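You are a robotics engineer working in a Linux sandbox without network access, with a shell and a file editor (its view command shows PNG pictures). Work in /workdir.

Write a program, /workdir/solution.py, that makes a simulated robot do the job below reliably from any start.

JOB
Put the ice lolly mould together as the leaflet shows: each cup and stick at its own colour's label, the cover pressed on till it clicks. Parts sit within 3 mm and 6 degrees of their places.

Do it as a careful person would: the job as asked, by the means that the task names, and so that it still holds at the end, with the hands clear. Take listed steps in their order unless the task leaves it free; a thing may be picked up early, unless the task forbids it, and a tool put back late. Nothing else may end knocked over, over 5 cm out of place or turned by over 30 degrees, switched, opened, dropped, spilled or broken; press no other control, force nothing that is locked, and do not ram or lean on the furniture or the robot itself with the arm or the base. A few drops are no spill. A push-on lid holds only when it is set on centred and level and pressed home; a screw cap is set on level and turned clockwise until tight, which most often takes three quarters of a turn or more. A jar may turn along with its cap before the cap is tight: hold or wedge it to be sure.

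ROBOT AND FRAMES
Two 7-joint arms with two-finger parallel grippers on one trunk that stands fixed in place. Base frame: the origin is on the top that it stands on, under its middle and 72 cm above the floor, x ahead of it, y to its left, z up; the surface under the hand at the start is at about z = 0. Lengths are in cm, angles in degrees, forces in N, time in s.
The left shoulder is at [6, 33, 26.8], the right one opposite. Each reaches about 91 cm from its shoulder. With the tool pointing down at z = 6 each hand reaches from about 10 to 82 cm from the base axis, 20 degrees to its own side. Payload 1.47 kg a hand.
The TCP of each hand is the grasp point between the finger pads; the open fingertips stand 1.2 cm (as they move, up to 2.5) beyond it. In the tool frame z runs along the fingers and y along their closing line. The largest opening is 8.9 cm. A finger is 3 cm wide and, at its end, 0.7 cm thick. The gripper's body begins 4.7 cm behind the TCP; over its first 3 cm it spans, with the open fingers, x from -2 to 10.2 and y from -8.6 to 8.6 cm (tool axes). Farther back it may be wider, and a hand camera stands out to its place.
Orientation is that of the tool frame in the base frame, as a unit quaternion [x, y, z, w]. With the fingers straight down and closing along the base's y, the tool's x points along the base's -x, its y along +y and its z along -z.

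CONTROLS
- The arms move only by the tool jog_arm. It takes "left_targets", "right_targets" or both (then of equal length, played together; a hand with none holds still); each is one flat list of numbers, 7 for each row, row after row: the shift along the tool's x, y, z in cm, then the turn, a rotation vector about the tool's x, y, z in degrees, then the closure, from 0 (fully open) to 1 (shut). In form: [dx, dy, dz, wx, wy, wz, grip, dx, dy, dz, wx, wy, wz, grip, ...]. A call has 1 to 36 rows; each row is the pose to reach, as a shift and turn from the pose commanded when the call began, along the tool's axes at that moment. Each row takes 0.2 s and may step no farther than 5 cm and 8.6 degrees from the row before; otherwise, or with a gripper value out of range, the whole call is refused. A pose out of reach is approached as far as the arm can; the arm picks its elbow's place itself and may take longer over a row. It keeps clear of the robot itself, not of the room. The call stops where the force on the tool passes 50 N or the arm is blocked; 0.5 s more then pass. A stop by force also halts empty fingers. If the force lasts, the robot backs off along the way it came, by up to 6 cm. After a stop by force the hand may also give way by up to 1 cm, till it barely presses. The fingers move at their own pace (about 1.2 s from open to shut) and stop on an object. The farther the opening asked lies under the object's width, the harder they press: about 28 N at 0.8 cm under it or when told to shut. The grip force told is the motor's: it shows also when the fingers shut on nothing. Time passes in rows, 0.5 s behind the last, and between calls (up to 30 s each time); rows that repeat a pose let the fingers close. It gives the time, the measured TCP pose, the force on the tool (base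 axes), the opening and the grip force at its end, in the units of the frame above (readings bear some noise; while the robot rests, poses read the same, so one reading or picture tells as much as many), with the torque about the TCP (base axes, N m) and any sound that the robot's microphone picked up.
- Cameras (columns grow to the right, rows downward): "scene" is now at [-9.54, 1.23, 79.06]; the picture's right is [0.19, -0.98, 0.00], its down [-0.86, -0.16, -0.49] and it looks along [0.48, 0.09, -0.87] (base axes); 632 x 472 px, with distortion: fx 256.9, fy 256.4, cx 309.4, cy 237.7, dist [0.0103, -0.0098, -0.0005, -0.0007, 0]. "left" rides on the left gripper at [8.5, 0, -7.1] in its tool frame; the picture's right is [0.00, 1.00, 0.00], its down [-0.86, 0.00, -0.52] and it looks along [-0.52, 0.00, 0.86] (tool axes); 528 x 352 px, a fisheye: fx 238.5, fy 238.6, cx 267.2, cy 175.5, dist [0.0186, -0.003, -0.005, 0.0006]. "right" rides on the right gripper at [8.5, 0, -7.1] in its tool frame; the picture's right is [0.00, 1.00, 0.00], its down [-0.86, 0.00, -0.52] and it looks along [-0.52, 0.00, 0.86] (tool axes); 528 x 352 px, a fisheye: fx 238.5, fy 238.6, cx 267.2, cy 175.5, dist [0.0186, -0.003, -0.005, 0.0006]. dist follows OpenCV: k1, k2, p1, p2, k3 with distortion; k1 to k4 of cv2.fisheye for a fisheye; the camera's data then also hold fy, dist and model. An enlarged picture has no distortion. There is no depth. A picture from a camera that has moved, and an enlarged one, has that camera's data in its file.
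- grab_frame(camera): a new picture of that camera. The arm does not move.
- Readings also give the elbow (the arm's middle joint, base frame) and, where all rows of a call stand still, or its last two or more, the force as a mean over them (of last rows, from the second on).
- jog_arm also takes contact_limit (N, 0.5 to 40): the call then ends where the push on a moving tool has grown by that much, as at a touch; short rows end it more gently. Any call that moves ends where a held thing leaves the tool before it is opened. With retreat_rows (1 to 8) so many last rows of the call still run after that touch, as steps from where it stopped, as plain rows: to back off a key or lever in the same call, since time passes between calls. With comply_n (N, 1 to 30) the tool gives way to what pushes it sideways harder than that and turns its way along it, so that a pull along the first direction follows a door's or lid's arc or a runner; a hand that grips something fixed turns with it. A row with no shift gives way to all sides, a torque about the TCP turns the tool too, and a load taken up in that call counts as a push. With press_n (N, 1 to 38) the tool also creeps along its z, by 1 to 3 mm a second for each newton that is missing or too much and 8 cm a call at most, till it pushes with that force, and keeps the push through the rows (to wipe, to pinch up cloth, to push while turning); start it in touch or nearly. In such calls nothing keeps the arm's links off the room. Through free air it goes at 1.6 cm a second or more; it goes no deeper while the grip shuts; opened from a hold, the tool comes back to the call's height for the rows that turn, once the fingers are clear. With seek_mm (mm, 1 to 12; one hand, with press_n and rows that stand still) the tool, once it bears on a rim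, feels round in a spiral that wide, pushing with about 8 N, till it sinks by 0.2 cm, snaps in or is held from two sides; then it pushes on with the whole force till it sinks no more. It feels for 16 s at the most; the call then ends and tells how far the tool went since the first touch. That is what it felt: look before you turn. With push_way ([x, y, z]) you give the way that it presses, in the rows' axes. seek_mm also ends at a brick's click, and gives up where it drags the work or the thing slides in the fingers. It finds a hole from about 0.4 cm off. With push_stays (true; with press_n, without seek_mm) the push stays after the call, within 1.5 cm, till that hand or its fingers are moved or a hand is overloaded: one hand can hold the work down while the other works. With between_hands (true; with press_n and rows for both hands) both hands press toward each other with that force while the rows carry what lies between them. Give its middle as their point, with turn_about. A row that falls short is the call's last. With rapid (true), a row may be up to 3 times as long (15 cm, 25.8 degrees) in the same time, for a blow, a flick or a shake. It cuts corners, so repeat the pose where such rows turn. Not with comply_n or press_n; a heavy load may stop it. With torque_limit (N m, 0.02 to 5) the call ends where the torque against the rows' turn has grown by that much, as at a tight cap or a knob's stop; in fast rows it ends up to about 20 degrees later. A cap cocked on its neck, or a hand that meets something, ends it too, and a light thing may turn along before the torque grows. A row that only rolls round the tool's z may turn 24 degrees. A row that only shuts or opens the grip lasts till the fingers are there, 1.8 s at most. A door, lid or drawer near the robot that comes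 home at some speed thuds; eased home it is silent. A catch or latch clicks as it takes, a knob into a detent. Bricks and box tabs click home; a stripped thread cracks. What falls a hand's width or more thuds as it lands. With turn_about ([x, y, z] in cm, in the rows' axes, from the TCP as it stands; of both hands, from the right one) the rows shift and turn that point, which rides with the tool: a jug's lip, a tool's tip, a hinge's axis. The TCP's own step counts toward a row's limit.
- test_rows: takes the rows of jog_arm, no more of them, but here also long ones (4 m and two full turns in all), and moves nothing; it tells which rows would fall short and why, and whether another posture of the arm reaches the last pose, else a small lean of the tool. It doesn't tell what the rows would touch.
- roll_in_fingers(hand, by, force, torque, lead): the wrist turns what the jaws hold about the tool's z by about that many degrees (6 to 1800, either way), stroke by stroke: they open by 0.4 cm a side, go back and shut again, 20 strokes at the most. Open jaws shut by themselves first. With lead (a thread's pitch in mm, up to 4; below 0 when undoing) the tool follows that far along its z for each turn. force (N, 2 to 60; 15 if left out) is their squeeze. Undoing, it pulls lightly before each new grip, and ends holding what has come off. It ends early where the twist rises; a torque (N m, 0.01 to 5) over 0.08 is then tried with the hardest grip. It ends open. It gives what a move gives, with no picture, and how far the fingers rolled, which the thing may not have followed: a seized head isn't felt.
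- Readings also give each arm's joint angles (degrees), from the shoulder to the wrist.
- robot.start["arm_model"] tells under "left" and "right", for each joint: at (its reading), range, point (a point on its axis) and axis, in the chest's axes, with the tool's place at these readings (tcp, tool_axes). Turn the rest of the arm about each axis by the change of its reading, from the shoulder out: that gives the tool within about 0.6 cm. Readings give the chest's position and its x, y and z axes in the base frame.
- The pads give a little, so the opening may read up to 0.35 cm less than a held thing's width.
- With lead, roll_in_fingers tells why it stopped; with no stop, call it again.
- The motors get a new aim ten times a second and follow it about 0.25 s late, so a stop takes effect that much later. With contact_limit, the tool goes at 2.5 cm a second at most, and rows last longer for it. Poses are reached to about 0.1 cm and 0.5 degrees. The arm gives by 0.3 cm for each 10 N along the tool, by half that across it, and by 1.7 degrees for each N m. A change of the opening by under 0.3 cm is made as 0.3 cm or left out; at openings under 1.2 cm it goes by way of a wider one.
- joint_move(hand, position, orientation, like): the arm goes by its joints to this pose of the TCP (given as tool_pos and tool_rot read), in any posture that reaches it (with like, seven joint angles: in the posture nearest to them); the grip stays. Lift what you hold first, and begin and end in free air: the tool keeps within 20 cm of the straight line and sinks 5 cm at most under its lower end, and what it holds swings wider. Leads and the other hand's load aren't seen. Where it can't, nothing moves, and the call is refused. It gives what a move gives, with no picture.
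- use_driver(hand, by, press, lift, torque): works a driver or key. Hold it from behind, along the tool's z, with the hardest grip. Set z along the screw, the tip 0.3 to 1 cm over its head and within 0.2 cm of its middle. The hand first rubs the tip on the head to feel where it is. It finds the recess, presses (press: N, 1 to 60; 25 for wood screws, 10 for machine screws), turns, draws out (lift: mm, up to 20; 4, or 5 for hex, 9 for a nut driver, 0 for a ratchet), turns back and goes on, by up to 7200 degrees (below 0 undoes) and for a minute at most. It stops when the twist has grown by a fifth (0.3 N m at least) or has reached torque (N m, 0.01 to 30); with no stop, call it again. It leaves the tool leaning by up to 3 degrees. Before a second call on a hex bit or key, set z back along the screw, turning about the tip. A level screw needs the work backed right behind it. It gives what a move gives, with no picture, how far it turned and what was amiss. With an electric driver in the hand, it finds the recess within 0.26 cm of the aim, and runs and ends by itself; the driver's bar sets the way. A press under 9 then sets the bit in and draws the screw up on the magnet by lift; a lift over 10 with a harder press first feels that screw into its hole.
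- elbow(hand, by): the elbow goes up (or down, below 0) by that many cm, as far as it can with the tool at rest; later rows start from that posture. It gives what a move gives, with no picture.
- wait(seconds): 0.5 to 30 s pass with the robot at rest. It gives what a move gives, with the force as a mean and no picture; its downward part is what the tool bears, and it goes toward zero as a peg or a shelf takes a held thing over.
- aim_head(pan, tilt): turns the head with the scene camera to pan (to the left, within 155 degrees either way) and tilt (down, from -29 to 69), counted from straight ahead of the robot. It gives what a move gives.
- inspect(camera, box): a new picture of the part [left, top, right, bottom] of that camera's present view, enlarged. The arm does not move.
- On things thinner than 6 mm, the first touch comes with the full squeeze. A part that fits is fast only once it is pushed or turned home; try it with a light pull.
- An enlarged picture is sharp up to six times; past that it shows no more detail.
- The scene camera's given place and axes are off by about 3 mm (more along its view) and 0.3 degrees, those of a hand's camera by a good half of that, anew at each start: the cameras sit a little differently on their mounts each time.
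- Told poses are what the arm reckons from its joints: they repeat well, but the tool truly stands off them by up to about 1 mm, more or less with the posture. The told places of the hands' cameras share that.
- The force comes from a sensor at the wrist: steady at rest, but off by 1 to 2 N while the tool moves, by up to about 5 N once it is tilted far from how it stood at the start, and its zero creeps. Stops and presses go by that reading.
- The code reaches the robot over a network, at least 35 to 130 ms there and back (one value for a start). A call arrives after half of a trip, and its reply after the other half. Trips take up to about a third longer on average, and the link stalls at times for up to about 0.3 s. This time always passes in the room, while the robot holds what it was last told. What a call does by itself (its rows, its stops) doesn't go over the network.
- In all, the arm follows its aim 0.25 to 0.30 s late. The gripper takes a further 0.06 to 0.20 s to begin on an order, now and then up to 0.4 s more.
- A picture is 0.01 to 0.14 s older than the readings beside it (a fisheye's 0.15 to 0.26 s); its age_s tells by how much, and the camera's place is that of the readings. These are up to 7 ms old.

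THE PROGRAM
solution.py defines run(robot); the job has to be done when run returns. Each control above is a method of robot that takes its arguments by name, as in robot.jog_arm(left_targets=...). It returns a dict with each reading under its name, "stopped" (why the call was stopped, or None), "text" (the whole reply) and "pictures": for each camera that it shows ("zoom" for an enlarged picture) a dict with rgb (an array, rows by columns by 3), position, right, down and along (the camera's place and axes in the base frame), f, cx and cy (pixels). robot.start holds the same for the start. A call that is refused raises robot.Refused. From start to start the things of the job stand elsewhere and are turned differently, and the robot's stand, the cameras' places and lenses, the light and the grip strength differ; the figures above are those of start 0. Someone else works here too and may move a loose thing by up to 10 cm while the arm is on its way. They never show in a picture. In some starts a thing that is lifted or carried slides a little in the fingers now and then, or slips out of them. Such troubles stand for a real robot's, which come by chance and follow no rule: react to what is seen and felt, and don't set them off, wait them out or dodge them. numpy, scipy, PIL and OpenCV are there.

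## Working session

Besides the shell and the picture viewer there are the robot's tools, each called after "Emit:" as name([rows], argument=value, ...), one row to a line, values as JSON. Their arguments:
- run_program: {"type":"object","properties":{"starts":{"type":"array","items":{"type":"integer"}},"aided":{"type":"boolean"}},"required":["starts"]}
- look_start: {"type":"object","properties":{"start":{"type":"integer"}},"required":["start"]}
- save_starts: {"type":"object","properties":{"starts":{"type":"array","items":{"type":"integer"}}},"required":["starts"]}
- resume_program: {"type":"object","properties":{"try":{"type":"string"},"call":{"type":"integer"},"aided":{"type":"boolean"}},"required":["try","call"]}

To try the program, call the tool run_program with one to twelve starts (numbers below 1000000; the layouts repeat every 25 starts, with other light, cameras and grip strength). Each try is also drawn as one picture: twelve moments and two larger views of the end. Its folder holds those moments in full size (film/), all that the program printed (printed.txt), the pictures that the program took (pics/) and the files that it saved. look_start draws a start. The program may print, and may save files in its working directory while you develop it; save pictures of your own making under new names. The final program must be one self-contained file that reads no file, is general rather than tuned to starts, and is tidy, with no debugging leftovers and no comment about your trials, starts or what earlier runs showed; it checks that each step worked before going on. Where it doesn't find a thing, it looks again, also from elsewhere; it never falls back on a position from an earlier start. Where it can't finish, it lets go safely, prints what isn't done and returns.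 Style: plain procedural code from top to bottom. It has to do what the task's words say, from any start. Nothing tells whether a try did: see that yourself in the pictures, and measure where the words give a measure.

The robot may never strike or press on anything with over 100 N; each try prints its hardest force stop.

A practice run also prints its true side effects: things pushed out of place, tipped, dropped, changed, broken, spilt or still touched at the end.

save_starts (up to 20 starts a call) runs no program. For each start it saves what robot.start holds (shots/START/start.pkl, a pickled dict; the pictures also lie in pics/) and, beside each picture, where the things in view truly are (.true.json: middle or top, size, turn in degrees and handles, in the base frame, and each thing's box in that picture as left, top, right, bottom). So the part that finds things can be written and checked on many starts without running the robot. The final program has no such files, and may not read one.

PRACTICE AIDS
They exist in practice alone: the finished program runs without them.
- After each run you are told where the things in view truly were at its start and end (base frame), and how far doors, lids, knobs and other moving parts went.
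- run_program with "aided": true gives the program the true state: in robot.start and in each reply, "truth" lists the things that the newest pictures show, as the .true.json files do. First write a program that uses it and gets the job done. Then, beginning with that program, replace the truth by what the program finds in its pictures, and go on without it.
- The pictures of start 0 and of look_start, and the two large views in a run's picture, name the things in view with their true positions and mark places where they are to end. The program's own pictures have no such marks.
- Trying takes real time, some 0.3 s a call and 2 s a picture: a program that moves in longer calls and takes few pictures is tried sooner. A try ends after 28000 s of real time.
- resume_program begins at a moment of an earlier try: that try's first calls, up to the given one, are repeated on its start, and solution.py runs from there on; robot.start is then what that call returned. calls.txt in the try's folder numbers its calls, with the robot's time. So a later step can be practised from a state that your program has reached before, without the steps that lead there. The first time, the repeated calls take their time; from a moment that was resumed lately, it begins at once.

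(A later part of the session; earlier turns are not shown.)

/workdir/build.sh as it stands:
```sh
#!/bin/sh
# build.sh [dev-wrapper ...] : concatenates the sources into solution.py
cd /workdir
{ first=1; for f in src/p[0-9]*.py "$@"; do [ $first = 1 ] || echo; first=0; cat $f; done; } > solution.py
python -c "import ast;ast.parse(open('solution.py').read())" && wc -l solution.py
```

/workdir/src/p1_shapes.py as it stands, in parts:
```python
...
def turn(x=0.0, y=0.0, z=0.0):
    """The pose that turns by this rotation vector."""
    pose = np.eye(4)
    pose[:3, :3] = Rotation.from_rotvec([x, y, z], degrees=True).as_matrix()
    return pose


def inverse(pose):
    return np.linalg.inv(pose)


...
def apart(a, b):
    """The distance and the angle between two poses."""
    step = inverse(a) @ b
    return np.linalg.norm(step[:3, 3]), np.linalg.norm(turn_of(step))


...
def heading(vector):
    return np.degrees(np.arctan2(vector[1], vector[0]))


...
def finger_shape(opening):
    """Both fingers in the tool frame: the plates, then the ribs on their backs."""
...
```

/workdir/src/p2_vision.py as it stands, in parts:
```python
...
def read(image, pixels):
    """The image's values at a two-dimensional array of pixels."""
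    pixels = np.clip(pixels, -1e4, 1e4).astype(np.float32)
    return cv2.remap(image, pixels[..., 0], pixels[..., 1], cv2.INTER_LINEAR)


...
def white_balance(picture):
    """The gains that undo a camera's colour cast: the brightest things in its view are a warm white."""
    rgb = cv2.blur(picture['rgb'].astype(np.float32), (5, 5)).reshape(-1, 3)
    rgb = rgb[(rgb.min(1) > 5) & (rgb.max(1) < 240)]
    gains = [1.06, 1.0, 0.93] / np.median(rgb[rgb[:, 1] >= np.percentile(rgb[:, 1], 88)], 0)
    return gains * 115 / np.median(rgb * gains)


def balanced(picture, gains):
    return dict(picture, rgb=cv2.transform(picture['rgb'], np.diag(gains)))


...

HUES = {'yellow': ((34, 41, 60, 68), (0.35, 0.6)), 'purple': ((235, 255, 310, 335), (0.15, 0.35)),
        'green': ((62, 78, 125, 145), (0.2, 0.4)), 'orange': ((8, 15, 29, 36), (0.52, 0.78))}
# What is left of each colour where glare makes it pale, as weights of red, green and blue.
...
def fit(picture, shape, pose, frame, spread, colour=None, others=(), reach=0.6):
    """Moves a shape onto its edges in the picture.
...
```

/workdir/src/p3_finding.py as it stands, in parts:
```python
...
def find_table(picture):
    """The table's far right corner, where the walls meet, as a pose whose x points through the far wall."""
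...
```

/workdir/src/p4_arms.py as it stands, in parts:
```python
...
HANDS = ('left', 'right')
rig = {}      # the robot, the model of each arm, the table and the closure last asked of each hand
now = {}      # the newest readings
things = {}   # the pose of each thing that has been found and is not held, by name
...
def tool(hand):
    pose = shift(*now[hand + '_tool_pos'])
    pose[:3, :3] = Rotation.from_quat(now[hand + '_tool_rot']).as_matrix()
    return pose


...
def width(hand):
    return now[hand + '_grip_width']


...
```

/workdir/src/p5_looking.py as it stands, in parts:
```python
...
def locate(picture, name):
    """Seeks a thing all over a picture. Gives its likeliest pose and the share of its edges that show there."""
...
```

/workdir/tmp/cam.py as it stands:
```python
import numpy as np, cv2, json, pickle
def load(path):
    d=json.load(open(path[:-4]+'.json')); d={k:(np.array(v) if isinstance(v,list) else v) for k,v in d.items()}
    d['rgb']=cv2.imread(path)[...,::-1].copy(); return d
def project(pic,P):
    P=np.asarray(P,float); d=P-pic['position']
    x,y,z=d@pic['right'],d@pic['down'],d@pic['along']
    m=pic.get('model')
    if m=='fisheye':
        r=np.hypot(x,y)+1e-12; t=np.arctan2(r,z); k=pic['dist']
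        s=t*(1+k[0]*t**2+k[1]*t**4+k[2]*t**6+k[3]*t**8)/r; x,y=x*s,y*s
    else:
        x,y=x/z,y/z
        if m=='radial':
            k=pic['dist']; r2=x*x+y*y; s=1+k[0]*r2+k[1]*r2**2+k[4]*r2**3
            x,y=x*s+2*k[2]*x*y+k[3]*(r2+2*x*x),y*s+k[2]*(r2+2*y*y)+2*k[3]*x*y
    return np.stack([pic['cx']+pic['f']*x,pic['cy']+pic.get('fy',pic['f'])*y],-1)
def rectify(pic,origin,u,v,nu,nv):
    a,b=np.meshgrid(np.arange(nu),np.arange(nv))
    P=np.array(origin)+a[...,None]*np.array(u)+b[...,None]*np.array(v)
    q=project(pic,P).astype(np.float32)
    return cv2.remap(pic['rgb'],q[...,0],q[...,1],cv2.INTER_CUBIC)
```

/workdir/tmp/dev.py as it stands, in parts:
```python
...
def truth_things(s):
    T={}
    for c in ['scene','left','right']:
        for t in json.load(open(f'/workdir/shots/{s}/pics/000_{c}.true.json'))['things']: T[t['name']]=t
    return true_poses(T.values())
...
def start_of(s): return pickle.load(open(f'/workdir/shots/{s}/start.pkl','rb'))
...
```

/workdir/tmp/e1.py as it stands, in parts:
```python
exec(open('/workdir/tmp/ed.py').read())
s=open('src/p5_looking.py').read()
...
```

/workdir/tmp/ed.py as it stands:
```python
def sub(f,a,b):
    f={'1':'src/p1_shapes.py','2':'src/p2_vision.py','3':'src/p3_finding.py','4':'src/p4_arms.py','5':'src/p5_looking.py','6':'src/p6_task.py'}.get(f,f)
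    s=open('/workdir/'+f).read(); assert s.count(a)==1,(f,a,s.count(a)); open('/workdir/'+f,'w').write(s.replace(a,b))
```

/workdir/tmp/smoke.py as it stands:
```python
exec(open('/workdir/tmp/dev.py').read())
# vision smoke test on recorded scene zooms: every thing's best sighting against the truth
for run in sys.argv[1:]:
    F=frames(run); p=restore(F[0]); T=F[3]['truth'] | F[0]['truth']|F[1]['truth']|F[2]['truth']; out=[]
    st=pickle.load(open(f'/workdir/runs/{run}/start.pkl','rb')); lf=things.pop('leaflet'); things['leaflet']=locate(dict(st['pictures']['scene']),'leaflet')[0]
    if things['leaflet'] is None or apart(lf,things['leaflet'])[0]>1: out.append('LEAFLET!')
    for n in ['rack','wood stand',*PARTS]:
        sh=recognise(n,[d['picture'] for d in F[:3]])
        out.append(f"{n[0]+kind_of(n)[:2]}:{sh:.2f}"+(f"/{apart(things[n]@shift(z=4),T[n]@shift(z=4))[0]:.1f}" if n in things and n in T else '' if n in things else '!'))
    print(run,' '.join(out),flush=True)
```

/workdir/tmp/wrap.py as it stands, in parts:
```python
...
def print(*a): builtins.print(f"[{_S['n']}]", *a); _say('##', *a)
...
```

```bash
cd /workdir && export OMP_NUM_THREADS=1 && cat > tmp/e.py <<'EOF'
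exec(open('/workdir/tmp/ed.py').read())
sub('2','''HUES = {'yellow': ((34, 41, 60, 68), (0.35, 0.6)), 'purple': ((235, 255, 310, 335), (0.15, 0.35)),
        'green': ((62, 78, 125, 145), (0.2, 0.4)), 'orange': ((8, 15, 29, 36), (0.52, 0.78))}''','''# For each colour: the hues at which its match begins, is full, falls off and ends; and likewise its saturation.
HUES = {'yellow': ((32, 39, 55, 64), (0.35, 0.6)), 'purple': ((235, 255, 314, 337), (0.15, 0.35)),
        'green': ((60, 75, 125, 145), (0.2, 0.4)), 'orange': ((8, 15, 28, 35), (0.53, 0.77))}''')
EOF
python tmp/e.py; cat > tmp/starts.py <<'EOF'
exec(open('/workdir/tmp/dev.py').read())
S=sorted(int(s) for s in os.listdir('shots') if s.isdigit())[int(sys.argv[1])::2]
for s in S:
    st=start_of(s); T=truth_things(s); now.clear(); rig.clear(); things.clear(); now.update(st)
    gains = {c: white_balance(p) for c, p in now['pictures'].items()}
    rig.update(random=np.random.default_rng(0), gains=gains, lenses={c: balanced(p, gains[c]) for c, p in now['pictures'].items()})
    sh=[]
    for hand in HANDS:
        f,share=fit(rig['lenses'][hand], finger_shape(width(hand)), tool(hand), tool(hand), [0.3, 0.3, 0.3, 0.02, 0.02, 0.02], 'dark', reach=0.5); sh+= [share,np.linalg.norm((inverse(tool(hand))@f)[:3,3])]
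    ov=dict(rig['lenses']['scene']); rig['table']=t=find_table(ov); lf,ls=locate(ov,'leaflet')
    e=(-1,-1) if lf is None else apart(lf,T['leaflet'])
    if lf is not None and e[1]>60: e=apart(lf,T['leaflet']@turn(z=90 if apart(lf,T['leaflet']@turn(z=90))[1]<60 else -90))
    print(s%25,s,'table',t[:2,3].round(0),round(heading(t[:3,0])),'leaf %.2f %.1f %.1f'%(ls,*e),'fingers %.2f %.2f %.2f %.2f'%tuple(sh),flush=True)
EOF
(python tmp/starts.py 0 > tmp/s0.txt & python tmp/starts.py 1 > tmp/s1.txt; wait); cat tmp/s0.txt tmp/s1.txt | sort -n -k1,1 -k2,2 | awk '{printf "%s | ", $0; if (NR%2==0) print ""}' | sed 's/table //g; s/fingers/f/g; s/  */ /g'
```

```text
0 0 [ 76. -44.] 0 leaf 0.92 1.1 0.0 f 0.61 0.25 0.60 0.08 | 0 100 [ 74. -43.] 0 leaf 0.91 0.2 0.2 f 0.62 0.22 0.57 0.24 | 
0 125 [ 74. -44.] 0 leaf 0.87 0.8 0.1 f 0.51 0.25 0.62 0.31 | 0 150 [ 74. -43.] 0 leaf 0.78 0.4 0.0 f 0.56 0.16 0.60 0.20 | 
0 175 [ 75. -42.] 0 leaf 0.85 0.9 0.1 f 0.63 0.14 0.56 0.36 | 1 1 [ 74. -48.] 0 leaf 1.00 0.3 0.5 f 0.65 0.33 0.51 0.36 | 
1 101 [ 76. -48.] 0 leaf 0.71 1.1 1.6 f 0.56 0.48 0.59 0.24 | 1 126 [ 74. -48.] 0 leaf 1.00 0.5 0.8 f 0.63 0.15 0.59 0.23 | 
1 151 [ 75. -50.] 0 leaf 0.86 1.0 0.8 f 0.63 0.22 0.57 0.20 | 1 176 [ 75. -49.] 0 leaf 0.79 1.2 0.7 f 0.65 0.18 0.61 0.20 | 
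2 2 [ 75. -53.] 0 leaf 0.80 0.2 3.4 f 0.53 0.09 0.63 0.30 | 2 102 [ 74. -53.] 0 leaf 0.95 0.1 0.4 f 0.64 0.05 0.64 0.32 | 
2 127 [ 75. -54.] 0 leaf 0.95 1.1 0.0 f 0.62 0.20 0.63 0.32 | 2 152 [ 75. -54.] 0 leaf 0.96 0.5 2.9 f 0.56 0.16 0.55 0.26 | 
2 177 [ 76. -53.] 0 leaf 0.94 1.2 0.1 f 0.60 0.25 0.58 0.27 | 3 3 [ 73. -43.] 0 leaf 0.91 1.0 0.1 f 0.49 0.30 0.61 0.21 | 
3 103 [ 75. -42.] 0 leaf 0.94 1.0 0.2 f 0.60 0.49 0.58 0.12 | 3 128 [ 75. -43.] 0 leaf 0.95 0.6 0.6 f 0.63 0.15 0.57 0.38 | 
3 153 [ 75. -43.] 0 leaf 0.78 0.5 0.1 f 0.58 0.22 0.58 0.10 | 3 178 [ 74. -43.] 0 leaf 0.90 0.3 0.2 f 0.63 0.23 0.60 0.11 | 
4 4 [ 74. -44.] 0 leaf 0.96 0.3 0.2 f 0.60 0.28 0.63 0.21 | 4 104 [ 75. -42.] 0 leaf 0.73 2.9 3.8 f 0.63 0.08 0.65 0.59 | 
4 129 [ 74. -42.] 0 leaf 0.98 0.3 0.5 f 0.63 0.21 0.53 0.15 | 4 154 [ 74. -43.] 0 leaf 0.96 0.5 0.1 f 0.56 0.27 0.51 0.33 | 
4 179 [ 74. -44.] 0 leaf 0.91 0.8 0.1 f 0.67 0.52 0.59 0.25 | 5 5 [ 74. -43.] 0 leaf 0.92 0.5 0.7 f 0.59 0.22 0.65 0.27 | 
5 105 [ 74. -44.] 0 leaf 0.97 0.9 0.1 f 0.66 0.34 0.64 0.55 | 5 130 [ 76. -43.] 0 leaf 0.90 1.1 0.1 f 0.58 0.34 0.62 0.29 | 
5 155 [ 74. -43.] 0 leaf 0.98 0.1 0.0 f 0.63 0.26 0.54 0.17 | 5 180 [ 74. -42.] 0 leaf 0.98 0.2 0.5 f 0.57 0.44 0.63 0.18 | 
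6 6 [ 11. -70.] -44 leaf 0.78 0.6 0.8 f 0.62 0.14 0.61 0.26 | 6 106 [ 10. -68.] -45 leaf 0.86 0.4 0.7 f 0.62 0.21 0.63 0.47 | 
6 131 [ 12. -65.] -45 leaf 0.94 0.4 0.5 f 0.58 0.33 0.59 0.14 | 6 156 [ 10. -70.] -44 leaf 0.91 0.2 0.5 f 0.58 0.13 0.69 0.34 | 
6 181 [ 8. -69.] -45 leaf 0.58 0.1 0.7 f 0.59 0.30 0.64 0.30 | 7 7 [ 74. -43.] 0 leaf 0.96 0.2 0.4 f 0.61 0.18 0.54 0.20 | 
7 107 [ 75. -44.] 0 leaf 0.96 0.7 0.5 f 0.60 0.22 0.57 0.25 | 7 132 [ 75. -43.] 0 leaf 0.91 0.8 0.2 f 0.64 0.23 0.52 0.43 | 
7 157 [ 74. -44.] 0 leaf 0.96 0.6 0.3 f 0.60 0.30 0.47 0.39 | 7 182 [ 74. -42.] 0 leaf 0.94 0.3 0.0 f 0.57 0.22 0.67 0.20 | 
8 8 [ 74. -42.] 0 leaf 0.91 0.4 0.2 f 0.64 0.09 0.56 0.28 | 8 108 [ 74. -42.] 0 leaf 0.97 0.2 0.6 f 0.61 0.22 0.59 0.21 | 
8 133 [ 74. -43.] 0 leaf 0.92 0.5 0.1 f 0.58 0.24 0.55 0.27 | 8 158 [ 74. -43.] 0 leaf 0.81 0.3 0.3 f 0.63 0.29 0.65 0.46 | 
8 183 [ 74. -43.] 0 leaf 0.96 0.3 0.5 f 0.57 0.09 0.54 0.28 | 9 9 [ 74. -62.] 0 leaf 1.00 0.5 0.4 f 0.62 0.12 0.63 0.25 | 
9 109 [ 74. -64.] 0 leaf 1.00 0.4 0.8 f 0.59 0.08 0.60 0.19 | 9 134 [ 74. -62.] 0 leaf 0.98 0.5 0.1 f 0.63 0.33 0.69 0.64 | 
9 159 [ 74. -64.] 0 leaf 0.97 0.4 0.5 f 0.65 0.40 0.59 0.20 | 9 184 [ 74. -63.] 0 leaf 1.00 0.3 0.4 f 0.59 0.33 0.59 0.19 | 
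10 10 [ 75. -44.] 0 leaf 0.82 0.7 1.7 f 0.62 0.36 0.61 0.27 | 10 110 [ 74. -42.] 0 leaf 0.73 0.3 1.8 f 0.62 0.20 0.58 0.22 | 
10 135 [ 74. -44.] 0 leaf 0.94 0.5 0.4 f 0.63 0.22 0.61 0.17 | 10 160 [ 76. -44.] 0 leaf 0.76 1.1 2.0 f 0.51 0.13 0.58 0.27 | 
10 185 [ 74. -43.] 0 leaf 0.96 0.4 0.5 f 0.64 0.23 0.62 0.27 | 11 11 [ 74. -42.] 0 leaf 0.95 0.1 0.3 f 0.66 0.30 0.65 0.34 | 
11 111 [ 75. -44.] 0 leaf 0.94 0.8 0.4 f 0.61 0.20 0.62 0.20 | 11 136 [ 75. -43.] 0 leaf 0.92 0.8 0.1 f 0.54 0.24 0.60 0.13 | 
11 161 [ 74. -44.] 0 leaf 0.93 0.6 0.1 f 0.58 0.37 0.64 0.19 | 11 186 [ 74. -43.] 0 leaf 0.90 0.2 0.1 f 0.50 0.29 0.59 0.21 | 
12 12 [ 74. -53.] 0 leaf 0.97 0.1 0.0 f 0.62 0.20 0.55 0.13 | 12 37 [ 76. -54.] 0 leaf 0.93 0.9 0.3 f 0.62 0.28 0.53 0.10 | 
12 112 [ 74. -54.] 0 leaf 0.95 0.5 0.1 f 0.57 0.24 0.61 0.16 | 12 137 [ 74. -52.] 0 leaf 0.95 0.8 0.4 f 0.56 0.10 0.62 0.36 | 
12 162 [ 74. -52.] 0 leaf 0.97 0.3 0.1 f 0.63 0.24 0.58 0.18 | 12 187 [ 74. -53.] 0 leaf 0.98 0.4 0.3 f 0.57 0.27 0.52 0.21 | 
13 13 [ 74. -62.] 0 leaf 0.86 0.4 0.2 f 0.66 0.37 0.60 0.36 | 13 113 [ 75. -62.] 0 leaf 0.85 0.5 0.6 f 0.64 0.28 0.65 0.16 | 
13 138 [ 74. -63.] 0 leaf 0.92 0.5 0.5 f 0.52 0.27 0.64 0.18 | 13 163 [ 75. -63.] 0 leaf 0.71 0.9 0.6 f 0.54 0.28 0.64 0.18 | 
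13 188 [ 74. -62.] 0 leaf 0.92 0.8 0.8 f 0.65 0.14 0.60 0.31 | 14 14 [ 74. -72.] 0 leaf 0.96 0.4 0.2 f 0.61 0.35 0.59 0.14 | 
14 114 [ 72. -72.] 0 leaf 0.97 1.4 0.7 f 0.65 0.29 0.63 0.23 | 14 139 [ 76. -74.] 0 leaf 0.84 1.7 1.5 f 0.53 0.16 0.63 0.12 | 
14 164 [ 74. -72.] 0 leaf 0.96 0.1 0.5 f 0.61 0.25 0.59 0.31 | 14 189 [ 74. -73.] 0 leaf 0.94 0.1 0.1 f 0.59 0.08 0.62 0.33 | 
15 15 [ 74. -43.] 0 leaf 1.00 0.4 0.0 f 0.63 0.15 0.60 0.20 | 15 115 [ 75. -42.] 0 leaf 0.85 1.3 0.1 f 0.63 0.08 0.62 0.25 | 
15 140 [ 74. -42.] 0 leaf 1.00 0.7 0.0 f 0.60 0.28 0.54 0.41 | 15 165 [ 74. -43.] 0 leaf 0.96 0.3 0.3 f 0.64 0.18 0.60 0.20 | 
15 190 [ 74. -43.] 0 leaf 0.96 0.5 0.1 f 0.50 0.31 0.58 0.15 | 16 16 [ 74. -48.] 0 leaf 0.97 0.3 0.0 f 0.65 0.26 0.60 0.10 | 
16 116 [ 75. -48.] 0 leaf 1.00 0.8 0.4 f 0.67 0.21 0.61 0.19 | 16 141 [ 76. -49.] 0 leaf 0.97 1.1 0.5 f 0.58 0.17 0.61 0.12 | 
16 166 [ 75. -48.] 0 leaf 0.94 0.7 0.4 f 0.62 0.45 0.60 0.35 | 16 191 [ 74. -48.] 0 leaf 0.96 0.5 0.1 f 0.58 0.06 0.58 0.24 | 
17 17 [ 75. -54.] 0 leaf 0.84 0.8 0.5 f 0.57 0.17 0.62 0.13 | 17 117 [ 74. -52.] 0 leaf 1.00 0.2 0.1 f 0.65 0.47 0.65 0.44 | 
17 142 [ 74. -53.] 0 leaf 1.00 0.2 0.0 f 0.62 0.15 0.64 0.47 | 17 167 [ 76. -52.] 1 leaf 0.98 0.7 0.2 f 0.65 0.07 0.63 0.21 | 
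17 192 [ 74. -53.] 0 leaf 1.00 0.5 0.1 f 0.57 0.22 0.62 0.26 | 18 18 [ 68. -48.] 0 leaf 0.93 0.5 0.8 f 0.58 0.29 0.65 0.31 | 
18 118 [ 70. -48.] 0 leaf 0.92 0.4 1.0 f 0.54 0.12 0.58 0.38 | 18 143 [ 70. -48.] 0 leaf 0.87 1.1 1.2 f 0.58 0.23 0.49 0.28 | 
18 168 [ 70. -50.] 0 leaf 0.88 1.3 1.3 f 0.56 0.17 0.53 0.16 | 18 193 [ 70. -48.] 0 leaf 0.88 0.4 1.4 f 0.68 0.64 0.59 0.07 | 
19 19 [ 74. -64.] 0 leaf 0.95 1.2 0.3 f 0.58 0.31 0.61 0.15 | 19 119 [ 76. -64.] 0 leaf 0.94 1.2 0.4 f 0.64 0.22 0.44 0.50 | 
19 144 [ 74. -64.] 0 leaf 0.88 0.9 0.2 f 0.53 0.23 0.58 0.21 | 19 169 [ 74. -64.] 0 leaf 0.99 0.7 0.2 f 0.57 0.17 0.58 0.34 | 
19 194 [ 74. -64.] 0 leaf 1.00 0.4 0.9 f 0.48 0.38 0.65 0.19 | 20 20 [ 74. -62.] 0 leaf 0.96 0.3 0.9 f 0.62 0.23 0.48 0.27 | 
20 120 [ 74. -64.] 0 leaf 0.94 0.5 0.3 f 0.59 0.16 0.54 0.23 | 20 145 [ 76. -64.] 0 leaf 0.78 1.3 0.4 f 0.65 0.22 0.60 0.39 | 
20 170 [ 76. -63.] 0 leaf 0.78 0.8 0.2 f 0.56 0.22 0.51 0.11 | 20 195 [ 74. -62.] 0 leaf 0.98 0.6 0.5 f 0.69 0.65 0.62 0.24 | 
21 21 [ 75. -44.] 0 leaf 0.92 0.6 0.7 f 0.57 0.11 0.57 0.09 | 21 121 [ 74. -44.] 0 leaf 0.95 0.3 0.7 f 0.52 0.47 0.61 0.27 | 
21 146 [ 75. -44.] 0 leaf 0.94 0.7 1.1 f 0.60 0.10 0.61 0.40 | 21 171 [ 74. -44.] 0 leaf 1.00 0.1 0.6 f 0.62 0.28 0.58 0.10 | 
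21 196 [ 73. -42.] 0 leaf 0.97 1.1 0.5 f 0.56 0.19 0.62 0.19 | 22 22 [ 75. -63.] 0 leaf 1.00 0.8 0.2 f 0.54 0.26 0.61 0.31 | 
22 122 [ 74. -62.] 0 leaf 1.00 0.5 0.0 f 0.66 0.15 0.61 0.18 | 22 147 [ 74. -64.] 0 leaf 0.98 0.4 0.1 f 0.63 0.13 0.61 0.21 | 
22 172 [ 76. -64.] 0 leaf 0.75 1.3 0.0 f 0.63 0.13 0.60 0.21 | 22 197 [ 74. -62.] 0 leaf 1.00 0.2 0.2 f 0.54 0.36 0.48 0.20 | 
23 23 [ 74. -43.] 0 leaf 0.98 0.2 0.0 f 0.59 0.26 0.60 0.24 | 23 123 [ 74. -43.] 0 leaf 0.98 0.5 0.4 f 0.60 0.35 0.58 0.15 | 
23 148 [ 76. -43.] 0 leaf 0.96 1.0 0.2 f 0.64 0.14 0.59 0.28 | 23 173 [ 74. -43.] 0 leaf 0.98 0.5 0.3 f 0.63 0.29 0.60 0.13 | 
23 198 [ 74. -42.] 0 leaf 0.95 0.6 0.2 f 0.62 0.33 0.61 0.26 | 24 24 [ 74. -54.] 0 leaf 0.83 0.4 0.4 f 0.61 0.18 0.60 0.20 | 
24 124 [ 74. -52.] 0 leaf 0.86 0.3 0.4 f 0.57 0.23 0.62 0.32 | 24 149 [ 74. -54.] 0 leaf 0.95 0.9 0.1 f 0.61 0.15 0.66 0.27 | 
24 174 [ 74. -53.] 0 leaf 1.00 0.3 0.2 f 0.60 0.23 0.61 0.10 | 
```

```bash
cd /workdir && export OMP_NUM_THREADS=1 && (python tmp/smoke.py 016_start1 016_start19 016_start0 & timeout 500 python tmp/fake.py 5 19 | tail -12; wait) && ./build.sh tmp/wrap.py
```

```text
016_start1 rra:0.89/0.4 wst:0.73 ycu:0.99/0.4 pcu:0.95/0.3 gcu:1.00/0.4 ocu:1.00/0.3 cco:0.87/0.3 yst:1.00/0.2 pst:0.87/0.4 gst:1.00/0.4 ost:0.94/0.3
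016_start19 rra:0.90/0.9 wst:0.91 ycu:0.96/1.2 pcu:0.92/1.0 gcu:0.99/1.1 ocu:1.00/1.1 cco:0.90/0.8 yst:1.00/1.0 pst:0.93/1.0 gst:0.96/0.9 ost:0.93/0.9
016_start0 rra:0.98/0.7 wst:0.80 ycu:1.00/0.8 pcu:0.92/0.7 gcu:1.00/0.8 ocu:1.00/0.7 cco:0.88/0.5 yst:0.98/0.8 pst:1.00/0.8 gst:0.91/0.7 ost:1.00/0.9
5 yC:l0 pC:l0 gC:l0 oC:l20 cover:l0 yS:l0 pS:l0/1.3 pS:r12[[ 0.6 -0.8  0. ]] gS:r0 oS:r0 128 20
   long route left 5
19 yC:l0 pC:l0 gC:l0 oC:l0 cover:l0 yS:r0 pS:r0/1.3 pS:l0[[-0.6  0.7  0.2]] gS:l0 oS:l0/1.3 oS:r19[[ 0.2 -1.  -0.1]] 140 17
1671 solution.py
```

Emit:
run_program(starts=[37,103,163,175,158,24,181,139,106,195,169,104], aided=true)

```text
start 37: the program ran to its end; ended at 332 s after 210 calls; force stops 0; side effects: none; picture: runs/023_start37/film.png
truly, at the start (base frame, cm): ice lolly rack middle [39.7, 3.2, 4.7], turned 91.0 degrees; orange lolly cup middle [23.1, 27.7, 3.8], turned -177.0 degrees; orange lolly stick middle [38.6, -24.3, 5.2], turned -111.0 degrees; green lolly cup middle [47.0, 19.9, 3.8], turned -112.0 degrees; green lolly stick middle [42.3, -14.9, 5.2], turned -111.0 degrees; purple lolly cup middle [35.1, 29.0, 3.8], turned 79.0 degrees; purple lolly stick middle [36.8, -28.9, 5.2], turned -111.0 degrees; yellow lolly cup middle [39.1, 39.3, 3.8], turned -93.0 degrees; yellow lolly stick middle [40.4, -19.6, 5.2], turned -111.0 degrees; lolly mould cover middle [18.5, 5.5, 1.0], turned -63.0 degrees; wooden drying stand middle [39.5, -21.9, 2.9], turned -111.0 degrees; leaflet middle [63.9, 7.0, 13.3], turned -90.0 degrees
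truly, at the end (base frame, cm): ice lolly rack middle [39.7, 3.3, 4.7], turned 91.0 degrees; orange lolly cup middle [39.8, -3.7, 4.6], turned 90.0 degrees; orange lolly stick middle [39.9, -3.6, 8.4], turned -90.0 degrees; green lolly cup middle [39.7, 1.0, 4.6], turned -89.0 degrees; green lolly stick middle [39.7, 1.0, 8.4], turned -89.0 degrees; purple lolly cup middle [39.7, 5.6, 4.6], turned 90.0 degrees; purple lolly stick middle [39.7, 5.6, 8.4], turned -89.0 degrees; yellow lolly cup middle [39.7, 10.2, 4.6], turned -89.0 degrees; yellow lolly stick middle [39.6, 10.2, 8.4], turned -89.0 degrees; lolly mould cover middle [39.7, 3.3, 8.0], turned -89.0 degrees
[210] mounted 9 pictures 60 real 411 sim 331.9

start 103: the program ran to its end; ended at 343 s after 209 calls; force stops 0; side effects: none; picture: runs/023_start103/film.png
truly, at the start (base frame, cm): ice lolly rack middle [45.0, 13.9, 4.7], turned 97.0 degrees; orange lolly cup middle [36.7, 56.6, 3.8], turned 42.0 degrees; orange lolly stick middle [43.6, -17.7, 5.2], turned -106.0 degrees; green lolly cup middle [33.2, 25.5, 3.8], turned 77.0 degrees; green lolly stick middle [46.3, -8.1, 5.2], turned -106.0 degrees; purple lolly cup middle [28.8, 37.9, 3.8], turned -179.0 degrees; purple lolly stick middle [42.2, -22.5, 5.2], turned -106.0 degrees; yellow lolly cup middle [54.6, 42.2, 3.8], turned -30.0 degrees; yellow lolly stick middle [44.9, -12.9, 5.2], turned -106.0 degrees; lolly mould cover middle [30.9, 6.1, 1.0], turned 88.0 degrees; wooden drying stand middle [44.2, -15.3, 2.9], turned -106.0 degrees; leaflet middle [63.9, 14.0, 13.3], turned -89.0 degrees
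truly, at the end (base frame, cm): ice lolly rack middle [45.0, 13.5, 4.7], turned 98.0 degrees; orange lolly cup middle [45.9, 6.6, 4.6], turned -82.0 degrees; orange lolly stick middle [45.9, 6.6, 8.4], turned -83.0 degrees; green lolly cup middle [45.3, 11.2, 4.6], turned 98.0 degrees; green lolly stick middle [45.3, 11.2, 8.4], turned -83.0 degrees; purple lolly cup middle [44.7, 15.7, 4.6], turned 97.0 degrees; purple lolly stick middle [44.8, 15.8, 8.4], turned -83.0 degrees; yellow lolly cup middle [44.2, 20.4, 4.6], turned -82.0 degrees; yellow lolly stick middle [44.2, 20.4, 8.4], turned -83.0 degrees; lolly mould cover middle [45.0, 13.5, 8.0], turned 98.0 degrees
[209] mounted 9 pictures 60 real 434 sim 342.9

start 163: the program ran to its end; ended at 545 s after 332 calls; force stops 0; side effects: none; picture: runs/023_start163/film.png
truly, at the start (base frame, cm): ice lolly rack middle [40.1, -3.5, 4.7], turned -99.0 degrees; orange lolly cup middle [44.2, 34.8, 3.8], turned 49.0 degrees; orange lolly stick middle [32.4, -32.8, 5.2], turned -127.0 degrees; green lolly cup middle [37.7, 17.9, 3.8], turned -8.0 degrees; green lolly stick middle [38.4, -24.8, 5.2], turned -127.0 degrees; purple lolly cup middle [23.3, 19.9, 3.8], turned 143.0 degrees; purple lolly stick middle [32.9, -46.9, 1.6], turned -89.0 degrees; yellow lolly cup middle [62.0, 28.8, 3.8], turned 164.0 degrees; yellow lolly stick middle [35.4, -28.8, 5.2], turned -127.0 degrees; lolly mould cover middle [27.3, 2.8, 1.0], turned -87.0 degrees; wooden drying stand middle [33.9, -30.8, 2.9], turned -127.0 degrees; leaflet middle [58.8, 2.2, 13.3], turned -92.0 degrees
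truly, at the end (base frame, cm): ice lolly rack middle [40.2, -3.7, 4.7], turned -99.0 degrees; orange lolly cup middle [41.4, 3.0, 4.6], turned 81.0 degrees; orange lolly stick middle [41.3, 3.1, 8.4], turned -100.0 degrees; green lolly cup middle [40.6, -1.5, 4.6], turned -99.0 degrees; green lolly stick middle [40.6, -1.5, 8.4], turned -99.0 degrees; purple lolly cup middle [39.8, -6.1, 4.6], turned 81.0 degrees; purple lolly stick middle [39.8, -6.1, 8.4], turned 81.0 degrees; yellow lolly cup middle [39.2, -10.5, 4.6], turned 81.0 degrees; yellow lolly stick middle [39.0, -10.5, 8.4], turned -99.0 degrees; lolly mould cover middle [40.2, -3.7, 8.0], turned -99.0 degrees
[24] Trying again: the yellow cup has slipped out of the fingers.
[85] Trying again: the yellow cup or a thing near it has been moved.
[260] Trying again: the purple stick has turned in the fingers.
[332] mounted 9 pictures 79 real 614 sim 544.6

start 175: the program ran to its end; ended at 380 s after 231 calls; force stops 0; side effects: none; picture: runs/023_start175/film.png
truly, at the start (base frame, cm): ice lolly rack middle [39.6, 9.4, 4.7], turned -15.0 degrees; orange lolly cup middle [30.8, 51.3, 3.8], turned 3.0 degrees; orange lolly stick middle [49.6, -16.6, 5.2], turned -85.0 degrees; green lolly cup middle [35.7, 40.4, 3.8], turned 168.0 degrees; green lolly stick middle [26.2, -8.1, 1.6], turned 28.0 degrees; purple lolly cup middle [26.6, 35.5, 3.8], turned 107.0 degrees; purple lolly stick middle [50.0, -21.6, 5.2], turned -85.0 degrees; yellow lolly cup middle [48.7, 35.9, 3.8], turned 180.0 degrees; yellow lolly stick middle [49.2, -11.6, 5.2], turned -85.0 degrees; lolly mould cover middle [16.4, 15.6, 1.0], turned 89.0 degrees; wooden drying stand middle [49.4,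 -14.1, 2.9], turned -85.0 degrees; leaflet middle [64.3, 22.3, 13.3], turned -89.0 degrees
truly, at the end (base frame, cm): ice lolly rack middle [40.0, 9.5, 4.7], turned -15.0 degrees; orange lolly cup middle [33.4, 11.3, 4.6], turned -15.0 degrees; orange lolly stick middle [33.4, 11.4, 8.4], turned -15.0 degrees; green lolly cup middle [37.9, 10.1, 4.6], turned 165.0 degrees; green lolly stick middle [37.8, 10.2, 8.4], turned 166.0 degrees; purple lolly cup middle [42.3, 8.9, 4.6], turned -15.0 degrees; purple lolly stick middle [42.3, 9.0, 8.4], turned -14.0 degrees; yellow lolly cup middle [46.7, 7.7, 4.6], turned 165.0 degrees; yellow lolly stick middle [46.7, 7.7, 8.4], turned -15.0 degrees; lolly mould cover middle [40.0, 9.5, 8.0], turned 165.0 degrees
[109] Trying again: the rack has been moved.
[231] mounted 9 pictures 62 real 474 sim 380.2

start 158: the program ran to its end; ended at 498 s after 302 calls; force stops 0; side effects: none; picture: runs/023_start158/film.png
truly, at the start (base frame, cm): ice lolly rack middle [39.5, 17.0, 4.7], turned -90.0 degrees; orange lolly cup middle [27.2, 44.8, 3.8], turned 24.0 degrees; orange lolly stick middle [43.8, -16.7, 5.2], turned -84.0 degrees; green lolly cup middle [49.0, 28.9, 3.8], turned 141.0 degrees; green lolly stick middle [38.4, 1.4, 1.6], turned 0.0 degrees; purple lolly cup middle [37.9, 37.6, 3.8], turned -105.0 degrees; purple lolly stick middle [44.3, -21.7, 5.2], turned -84.0 degrees; yellow lolly cup middle [35.9, 47.7, 3.8], turned 79.0 degrees; yellow lolly stick middle [43.3, -11.8, 5.2], turned -84.0 degrees; lolly mould cover middle [21.5, 24.2, 1.0], turned 85.0 degrees; wooden drying stand middle [43.5, -14.2, 2.9], turned -84.0 degrees; leaflet middle [64.3, 17.7, 13.3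], turned -88.0 degrees
truly, at the end (base frame, cm): ice lolly rack middle [39.6, 17.0, 4.7], turned -90.0 degrees; orange lolly cup middle [39.5, 24.0, 4.6], turned 90.0 degrees; orange lolly stick middle [39.5, 23.9, 8.4], turned -91.0 degrees; green lolly cup middle [39.6, 19.3, 4.6], turned 90.0 degrees; green lolly stick middle [39.6, 19.3, 8.4], turned -90.0 degrees; purple lolly cup middle [39.6, 14.6, 4.6], turned -90.0 degrees; purple lolly stick middle [39.6, 14.7, 8.4], turned -90.0 degrees; yellow lolly cup middle [39.6, 10.1, 4.6], turned 90.0 degrees; yellow lolly stick middle [39.5, 10.1, 8.4], turned -90.0 degrees; lolly mould cover middle [39.6, 17.0, 8.0], turned 90.0 degrees
[84] Trying again: the orange cup has slipped out of the fingers.
[85] Trying again: the left arm was stopped on its way: stopped (left hand): the held thing left the tool; the commanded pose is now the measured one.
[135] Trying again: the cover has slipped out of the fingers.
[232] Trying again: the green stick has to be gripped anew to pass it on.
[302] mounted 9 pictures 75 real 582 sim 498.1

start 24: the program ran to its end; ended at 494 s after 294 calls; force stops 0; side effects: none; picture: runs/023_start24/film.png
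truly, at the start (base frame, cm): ice lolly rack middle [41.8, 7.2, 4.7], turned -81.0 degrees; orange lolly cup middle [36.6, 36.9, 3.8], turned -56.0 degrees; orange lolly stick middle [40.9, -22.1, 5.2], turned -100.0 degrees; green lolly cup middle [43.2, 28.8, 3.8], turned 65.0 degrees; green lolly stick middle [42.6, -12.3, 5.2], turned -100.0 degrees; purple lolly cup middle [31.2, 25.9, 3.8], turned -96.0 degrees; purple lolly stick middle [29.8, -35.9, 1.6], turned -172.0 degrees; yellow lolly cup middle [59.2, 36.4, 3.8], turned -82.0 degrees; yellow lolly stick middle [41.8, -17.2, 5.2], turned -100.0 degrees; lolly mould cover middle [19.1, 13.6, 1.0], turned -103.0 degrees; wooden drying stand middle [41.4, -19.6, 2.9], turned -100.0 degrees; leaflet middle [63.9, 7.0, 13.3], turned -90.0 degrees
truly, at the end (base frame, cm): ice lolly rack middle [42.2, 6.8, 4.7], turned -81.0 degrees; orange lolly cup middle [41.1, 13.6, 4.6], turned -81.0 degrees; orange lolly stick middle [41.1, 13.7, 8.4], turned -80.0 degrees; green lolly cup middle [41.8, 9.1, 4.6], turned 99.0 degrees; green lolly stick middle [41.8, 9.1, 8.4], turned -80.0 degrees; purple lolly cup middle [42.5, 4.5, 4.6], turned -81.0 degrees; purple lolly stick middle [42.5, 4.6, 8.4], turned -80.0 degrees; yellow lolly cup middle [43.3, 0.1, 4.6], turned 100.0 degrees; yellow lolly stick middle [43.3, 0.0, 8.4], turned -80.0 degrees; lolly mould cover middle [42.2, 6.8, 8.0], turned -81.0 degrees
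[19] Trying again: the yellow cup has slipped out of the fingers.
[28] Trying again: the yellow cup or a thing near it has been moved.
[34] Trying again: the fingers met something on their way to the yellow cup.
[41] Trying again: the fingers met something on their way to the yellow cup.
[47] Trying again: the fingers met something on their way to the yellow cup.
[53] Trying again: the fingers met something on their way to the yellow cup.
[59] Trying again: the fingers met something on their way to the yellow cup.
[294] mounted 9 pictures 71 real 556 sim 494.1

start 181: the program ran to its end; ended at 388 s after 231 calls; force stops 0; side effects: none; picture: runs/023_start181/film.png
truly, at the start (base frame, cm): ice lolly rack middle [28.4, -8.1, 4.7], turned -137.0 degrees; orange lolly cup middle [42.8, 30.9, 3.8], turned -103.0 degrees; orange lolly stick middle [4.3, -13.7, 5.2], turned -139.0 degrees; green lolly cup middle [42.6, 7.3, 3.8], turned 42.0 degrees; green lolly stick middle [11.9, -7.2, 5.2], turned -139.0 degrees; purple lolly cup middle [36.3, 22.5, 3.8], turned -175.0 degrees; purple lolly stick middle [0.5, -17.0, 5.2], turned -139.0 degrees; yellow lolly cup middle [47.2, 19.7, 3.8], turned 41.0 degrees; yellow lolly stick middle [8.1, -10.5, 5.2], turned -139.0 degrees; lolly mould cover middle [14.8, 20.6, 1.0], turned 38.0 degrees; leaflet middle [45.7, -15.1, 13.3], turned -136.0 degrees; wooden drying stand middle [6.2, -12.1, 2.9], turned -139.0 degrees
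truly, at the end (base frame, cm): ice lolly rack middle [28.4, -8.2, 4.7], turned -137.0 degrees; orange lolly cup middle [33.5, -3.4, 4.6], turned -137.0 degrees; orange lolly stick middle [33.3, -3.5, 8.4], turned -137.0 degrees; green lolly cup middle [30.1, -6.6, 4.6], turned 43.0 degrees; green lolly stick middle [30.0, -6.6, 8.4], turned 43.0 degrees; purple lolly cup middle [26.7, -9.7, 4.6], turned -137.0 degrees; purple lolly stick middle [26.7, -9.8, 8.4], turned -137.0 degrees; yellow lolly cup middle [23.2, -12.8, 4.6], turned 43.0 degrees; yellow lolly stick middle [23.3, -12.8, 8.4], turned -137.0 degrees; lolly mould cover middle [28.4, -8.2, 8.0], turned -137.0 degrees
[104] Trying again: the cover has been moved.
[109] Trying again: the cover or a thing near it has been moved.
[231] mounted 9 pictures 61 real 475 sim 387.9

start 139: the program ran to its end; ended at 358 s after 222 calls; force stops 0; side effects: none; picture: runs/023_start139/film.png
truly, at the start (base frame, cm): ice lolly rack middle [42.1, -16.5, 4.7], turned -88.0 degrees; orange lolly cup middle [29.7, 8.5, 3.8], turned -98.0 degrees; orange lolly stick middle [37.5, -47.2, 5.2], turned -60.0 degrees; green lolly cup middle [61.5, 12.3, 3.8], turned -14.0 degrees; green lolly stick middle [32.6, -38.5, 5.2], turned -60.0 degrees; purple lolly cup middle [37.8, 9.9, 3.8], turned -65.0 degrees; purple lolly stick middle [40.0, -51.5, 5.2], turned -60.0 degrees; yellow lolly cup middle [54.2, 24.8, 3.8], turned 126.0 degrees; yellow lolly stick middle [35.1, -42.9, 5.2], turned -60.0 degrees; lolly mould cover middle [24.9, -9.4, 1.0], turned -92.0 degrees; wooden drying stand middle [36.3, -45.0, 2.9], turned -60.0 degrees; leaflet middle [60.6, -23.7, 13.3], turned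 -89.0 degrees
truly, at the end (base frame, cm): ice lolly rack middle [42.3, -16.6, 4.7], turned -88.0 degrees; orange lolly cup middle [42.1, -9.8, 4.6], turned -88.0 degrees; orange lolly stick middle [42.1, -9.8, 8.4], turned -86.0 degrees; green lolly cup middle [42.2, -14.4, 4.6], turned -88.0 degrees; green lolly stick middle [42.3, -14.3, 8.4], turned -87.0 degrees; purple lolly cup middle [42.4, -18.9, 4.6], turned 92.0 degrees; purple lolly stick middle [42.5, -18.8, 8.4], turned -88.0 degrees; yellow lolly cup middle [42.5, -23.5, 4.6], turned 93.0 degrees; yellow lolly stick middle [42.5, -23.4, 8.4], turned 92.0 degrees; lolly mould cover middle [42.3, -16.6, 8.0], turned -88.0 degrees
[104] Trying again: the fingers closed to 4.55 cm on the cover.
[108] Trying again: the cover or a thing near it has been moved.
[222] mounted 9 pictures 61 real 444 sim 358.1

start 106: the program ran to its end; ended at 390 s after 229 calls; force stops 0; side effects: none; picture: runs/023_start106/film.png
truly, at the start (base frame, cm): ice lolly rack middle [28.4, -8.1, 4.7], turned -137.0 degrees; orange lolly cup middle [42.8, 30.9, 3.8], turned -103.0 degrees; orange lolly stick middle [4.3, -13.7, 5.2], turned -139.0 degrees; green lolly cup middle [42.6, 7.3, 3.8], turned 42.0 degrees; green lolly stick middle [11.9, -7.2, 5.2], turned -139.0 degrees; purple lolly cup middle [36.3, 22.5, 3.8], turned -175.0 degrees; purple lolly stick middle [0.5, -17.0, 5.2], turned -139.0 degrees; yellow lolly cup middle [47.2, 19.7, 3.8], turned 41.0 degrees; yellow lolly stick middle [8.1, -10.5, 5.2], turned -139.0 degrees; lolly mould cover middle [14.8, 20.6, 1.0], turned 38.0 degrees; leaflet middle [45.7, -15.1, 13.3], turned -136.0 degrees; wooden drying stand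 middle [6.2, -12.1, 2.9], turned -139.0 degrees
truly, at the end (base frame, cm): ice lolly rack middle [28.3, -8.4, 4.7], turned -138.0 degrees; orange lolly cup middle [33.3, -3.7, 4.6], turned -138.0 degrees; orange lolly stick middle [33.4, -3.7, 8.4], turned -138.0 degrees; green lolly cup middle [30.0, -6.9, 4.6], turned 42.0 degrees; green lolly stick middle [30.0, -6.8, 8.4], turned 43.0 degrees; purple lolly cup middle [26.6, -10.0, 4.6], turned 42.0 degrees; purple lolly stick middle [26.6, -10.0, 8.4], turned -138.0 degrees; yellow lolly cup middle [23.2, -13.1, 4.6], turned 42.0 degrees; yellow lolly stick middle [23.3, -13.0, 8.4], turned -138.0 degrees; lolly mould cover middle [28.3, -8.4, 8.0], turned -138.0 degrees
[229] mounted 9 pictures 58 real 461 sim 390.0

start 195: the program ran to its end; ended at 383 s after 229 calls; force stops 0; side effects: none; picture: runs/023_start195/film.png
truly, at the start (base frame, cm): ice lolly rack middle [39.4, -3.3, 4.7], turned -88.0 degrees; orange lolly cup middle [23.8, 28.8, 3.8], turned -148.0 degrees; orange lolly stick middle [36.2, -32.5, 5.2], turned -109.0 degrees; green lolly cup middle [41.3, 17.5, 3.8], turned -168.0 degrees; green lolly stick middle [39.4, -23.1, 5.2], turned -109.0 degrees; purple lolly cup middle [33.7, 21.5, 3.8], turned -130.0 degrees; purple lolly stick middle [36.8, -46.3, 1.6], turned -176.0 degrees; yellow lolly cup middle [52.5, 28.7, 3.8], turned -107.0 degrees; yellow lolly stick middle [37.8, -27.8, 5.2], turned -109.0 degrees; lolly mould cover middle [23.8, -7.4, 1.0], turned -85.0 degrees; wooden drying stand middle [37.0, -30.1, 2.9], turned -109.0 degrees; leaflet middle [58.7, -13.1, 13.3], turned -96.0 degrees
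truly, at the end (base frame, cm): ice lolly rack middle [39.5, -3.5, 4.7], turned -89.0 degrees; orange lolly cup middle [39.4, 3.3, 4.6], turned 91.0 degrees; orange lolly stick middle [39.4, 3.4, 8.4], turned -87.0 degrees; green lolly cup middle [39.5, -1.3, 4.6], turned 91.0 degrees; green lolly stick middle [39.4, -1.2, 8.4], turned -88.0 degrees; purple lolly cup middle [39.6, -5.8, 4.6], turned -88.0 degrees; purple lolly stick middle [39.5, -5.8, 8.4], turned 91.0 degrees; yellow lolly cup middle [39.8, -10.5, 4.6], turned -88.0 degrees; yellow lolly stick middle [39.7, -10.5, 8.4], turned -90.0 degrees; lolly mould cover middle [39.5, -3.5, 8.0], turned -89.0 degrees
[229] mounted 9 pictures 59 real 459 sim 382.7

start 169: the program ran to its end; ended at 411 s after 243 calls; force stops 0; side effects: none; picture: runs/023_start169/film.png
truly, at the start (base frame, cm): ice lolly rack middle [39.2, -4.5, 4.7], turned 87.0 degrees; orange lolly cup middle [37.2, 25.6, 3.8], turned -107.0 degrees; orange lolly stick middle [31.7, -32.1, 1.6], turned 173.0 degrees; green lolly cup middle [44.8, 14.1, 3.8], turned 108.0 degrees; green lolly stick middle [41.9, -24.2, 5.2], turned -70.0 degrees; purple lolly cup middle [20.7, 11.1, 3.8], turned 92.0 degrees; purple lolly stick middle [45.5, -52.6, 1.6], turned -5.0 degrees; yellow lolly cup middle [30.6, 36.6, 3.8], turned -121.0 degrees; yellow lolly stick middle [43.6, -28.9, 5.2], turned -70.0 degrees; lolly mould cover middle [17.5, -9.2, 1.0], turned 78.0 degrees; leaflet middle [64.5, -1.3, 13.3], turned -90.0 degrees; wooden drying stand middle [44.4, -31.3, 2.9], turned -70.0 degrees
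truly, at the end (base frame, cm): ice lolly rack middle [39.0, -4.7, 4.7], turned 87.0 degrees; orange lolly cup middle [38.7, -11.7, 4.6], turned -93.0 degrees; orange lolly stick middle [38.5, -11.6, 8.4], turned -94.0 degrees; green lolly cup middle [38.9, -7.1, 4.6], turned 87.0 degrees; green lolly stick middle [38.9, -7.0, 8.4], turned -93.0 degrees; purple lolly cup middle [39.2, -2.5, 4.6], turned 87.0 degrees; purple lolly stick middle [39.3, -2.5, 8.4], turned 87.0 degrees; yellow lolly cup middle [39.5, 2.1, 4.6], turned 87.0 degrees; yellow lolly stick middle [39.5, 2.1, 8.4], turned -94.0 degrees; lolly mould cover middle [39.0, -4.7, 8.0], turned 87.0 degrees
[243] mounted 9 pictures 62 real 472 sim 410.8

start 104: the program ran to its end; ended at 331 s after 209 calls; force stops 0; side effects: none; picture: runs/023_start104/film.png
truly, at the start (base frame, cm): ice lolly rack middle [37.4, 20.0, 4.7], turned -80.0 degrees; orange lolly cup middle [24.7, 31.9, 3.8], turned 154.0 degrees; orange lolly stick middle [45.9, -14.3, 5.2], turned -90.0 degrees; green lolly cup middle [49.0, 19.3, 3.8], turned -160.0 degrees; green lolly stick middle [45.8, -4.3, 5.2], turned -90.0 degrees; purple lolly cup middle [34.1, 39.0, 3.8], turned 14.0 degrees; purple lolly stick middle [45.9, -19.3, 5.2], turned -90.0 degrees; yellow lolly cup middle [47.8, 37.3, 3.8], turned 91.0 degrees; yellow lolly stick middle [45.9, -9.3, 5.2], turned -90.0 degrees; lolly mould cover middle [15.2, 10.5, 1.0], turned -114.0 degrees; leaflet middle [63.9, 15.9, 13.3], turned -89.0 degrees; wooden drying stand middle [45.9, -11.8, 2.9], turned -90.0 degrees
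truly, at the end (base frame, cm): ice lolly rack middle [38.0, 19.4, 4.7], turned -81.0 degrees; orange lolly cup middle [36.9, 26.2, 4.6], turned 99.0 degrees; orange lolly stick middle [36.9, 26.3, 8.4], turned -80.0 degrees; green lolly cup middle [37.6, 21.6, 4.6], turned -81.0 degrees; green lolly stick middle [37.7, 21.7, 8.4], turned -80.0 degrees; purple lolly cup middle [38.4, 17.1, 4.6], turned -81.0 degrees; purple lolly stick middle [38.3, 17.1, 8.4], turned -81.0 degrees; yellow lolly cup middle [39.2, 12.6, 4.6], turned 99.0 degrees; yellow lolly stick middle [39.1, 12.6, 8.4], turned -81.0 degrees; lolly mould cover middle [38.0, 19.4, 8.0], turned -81.0 degrees
[209] mounted 9 pictures 58 real 437 sim 330.6
```

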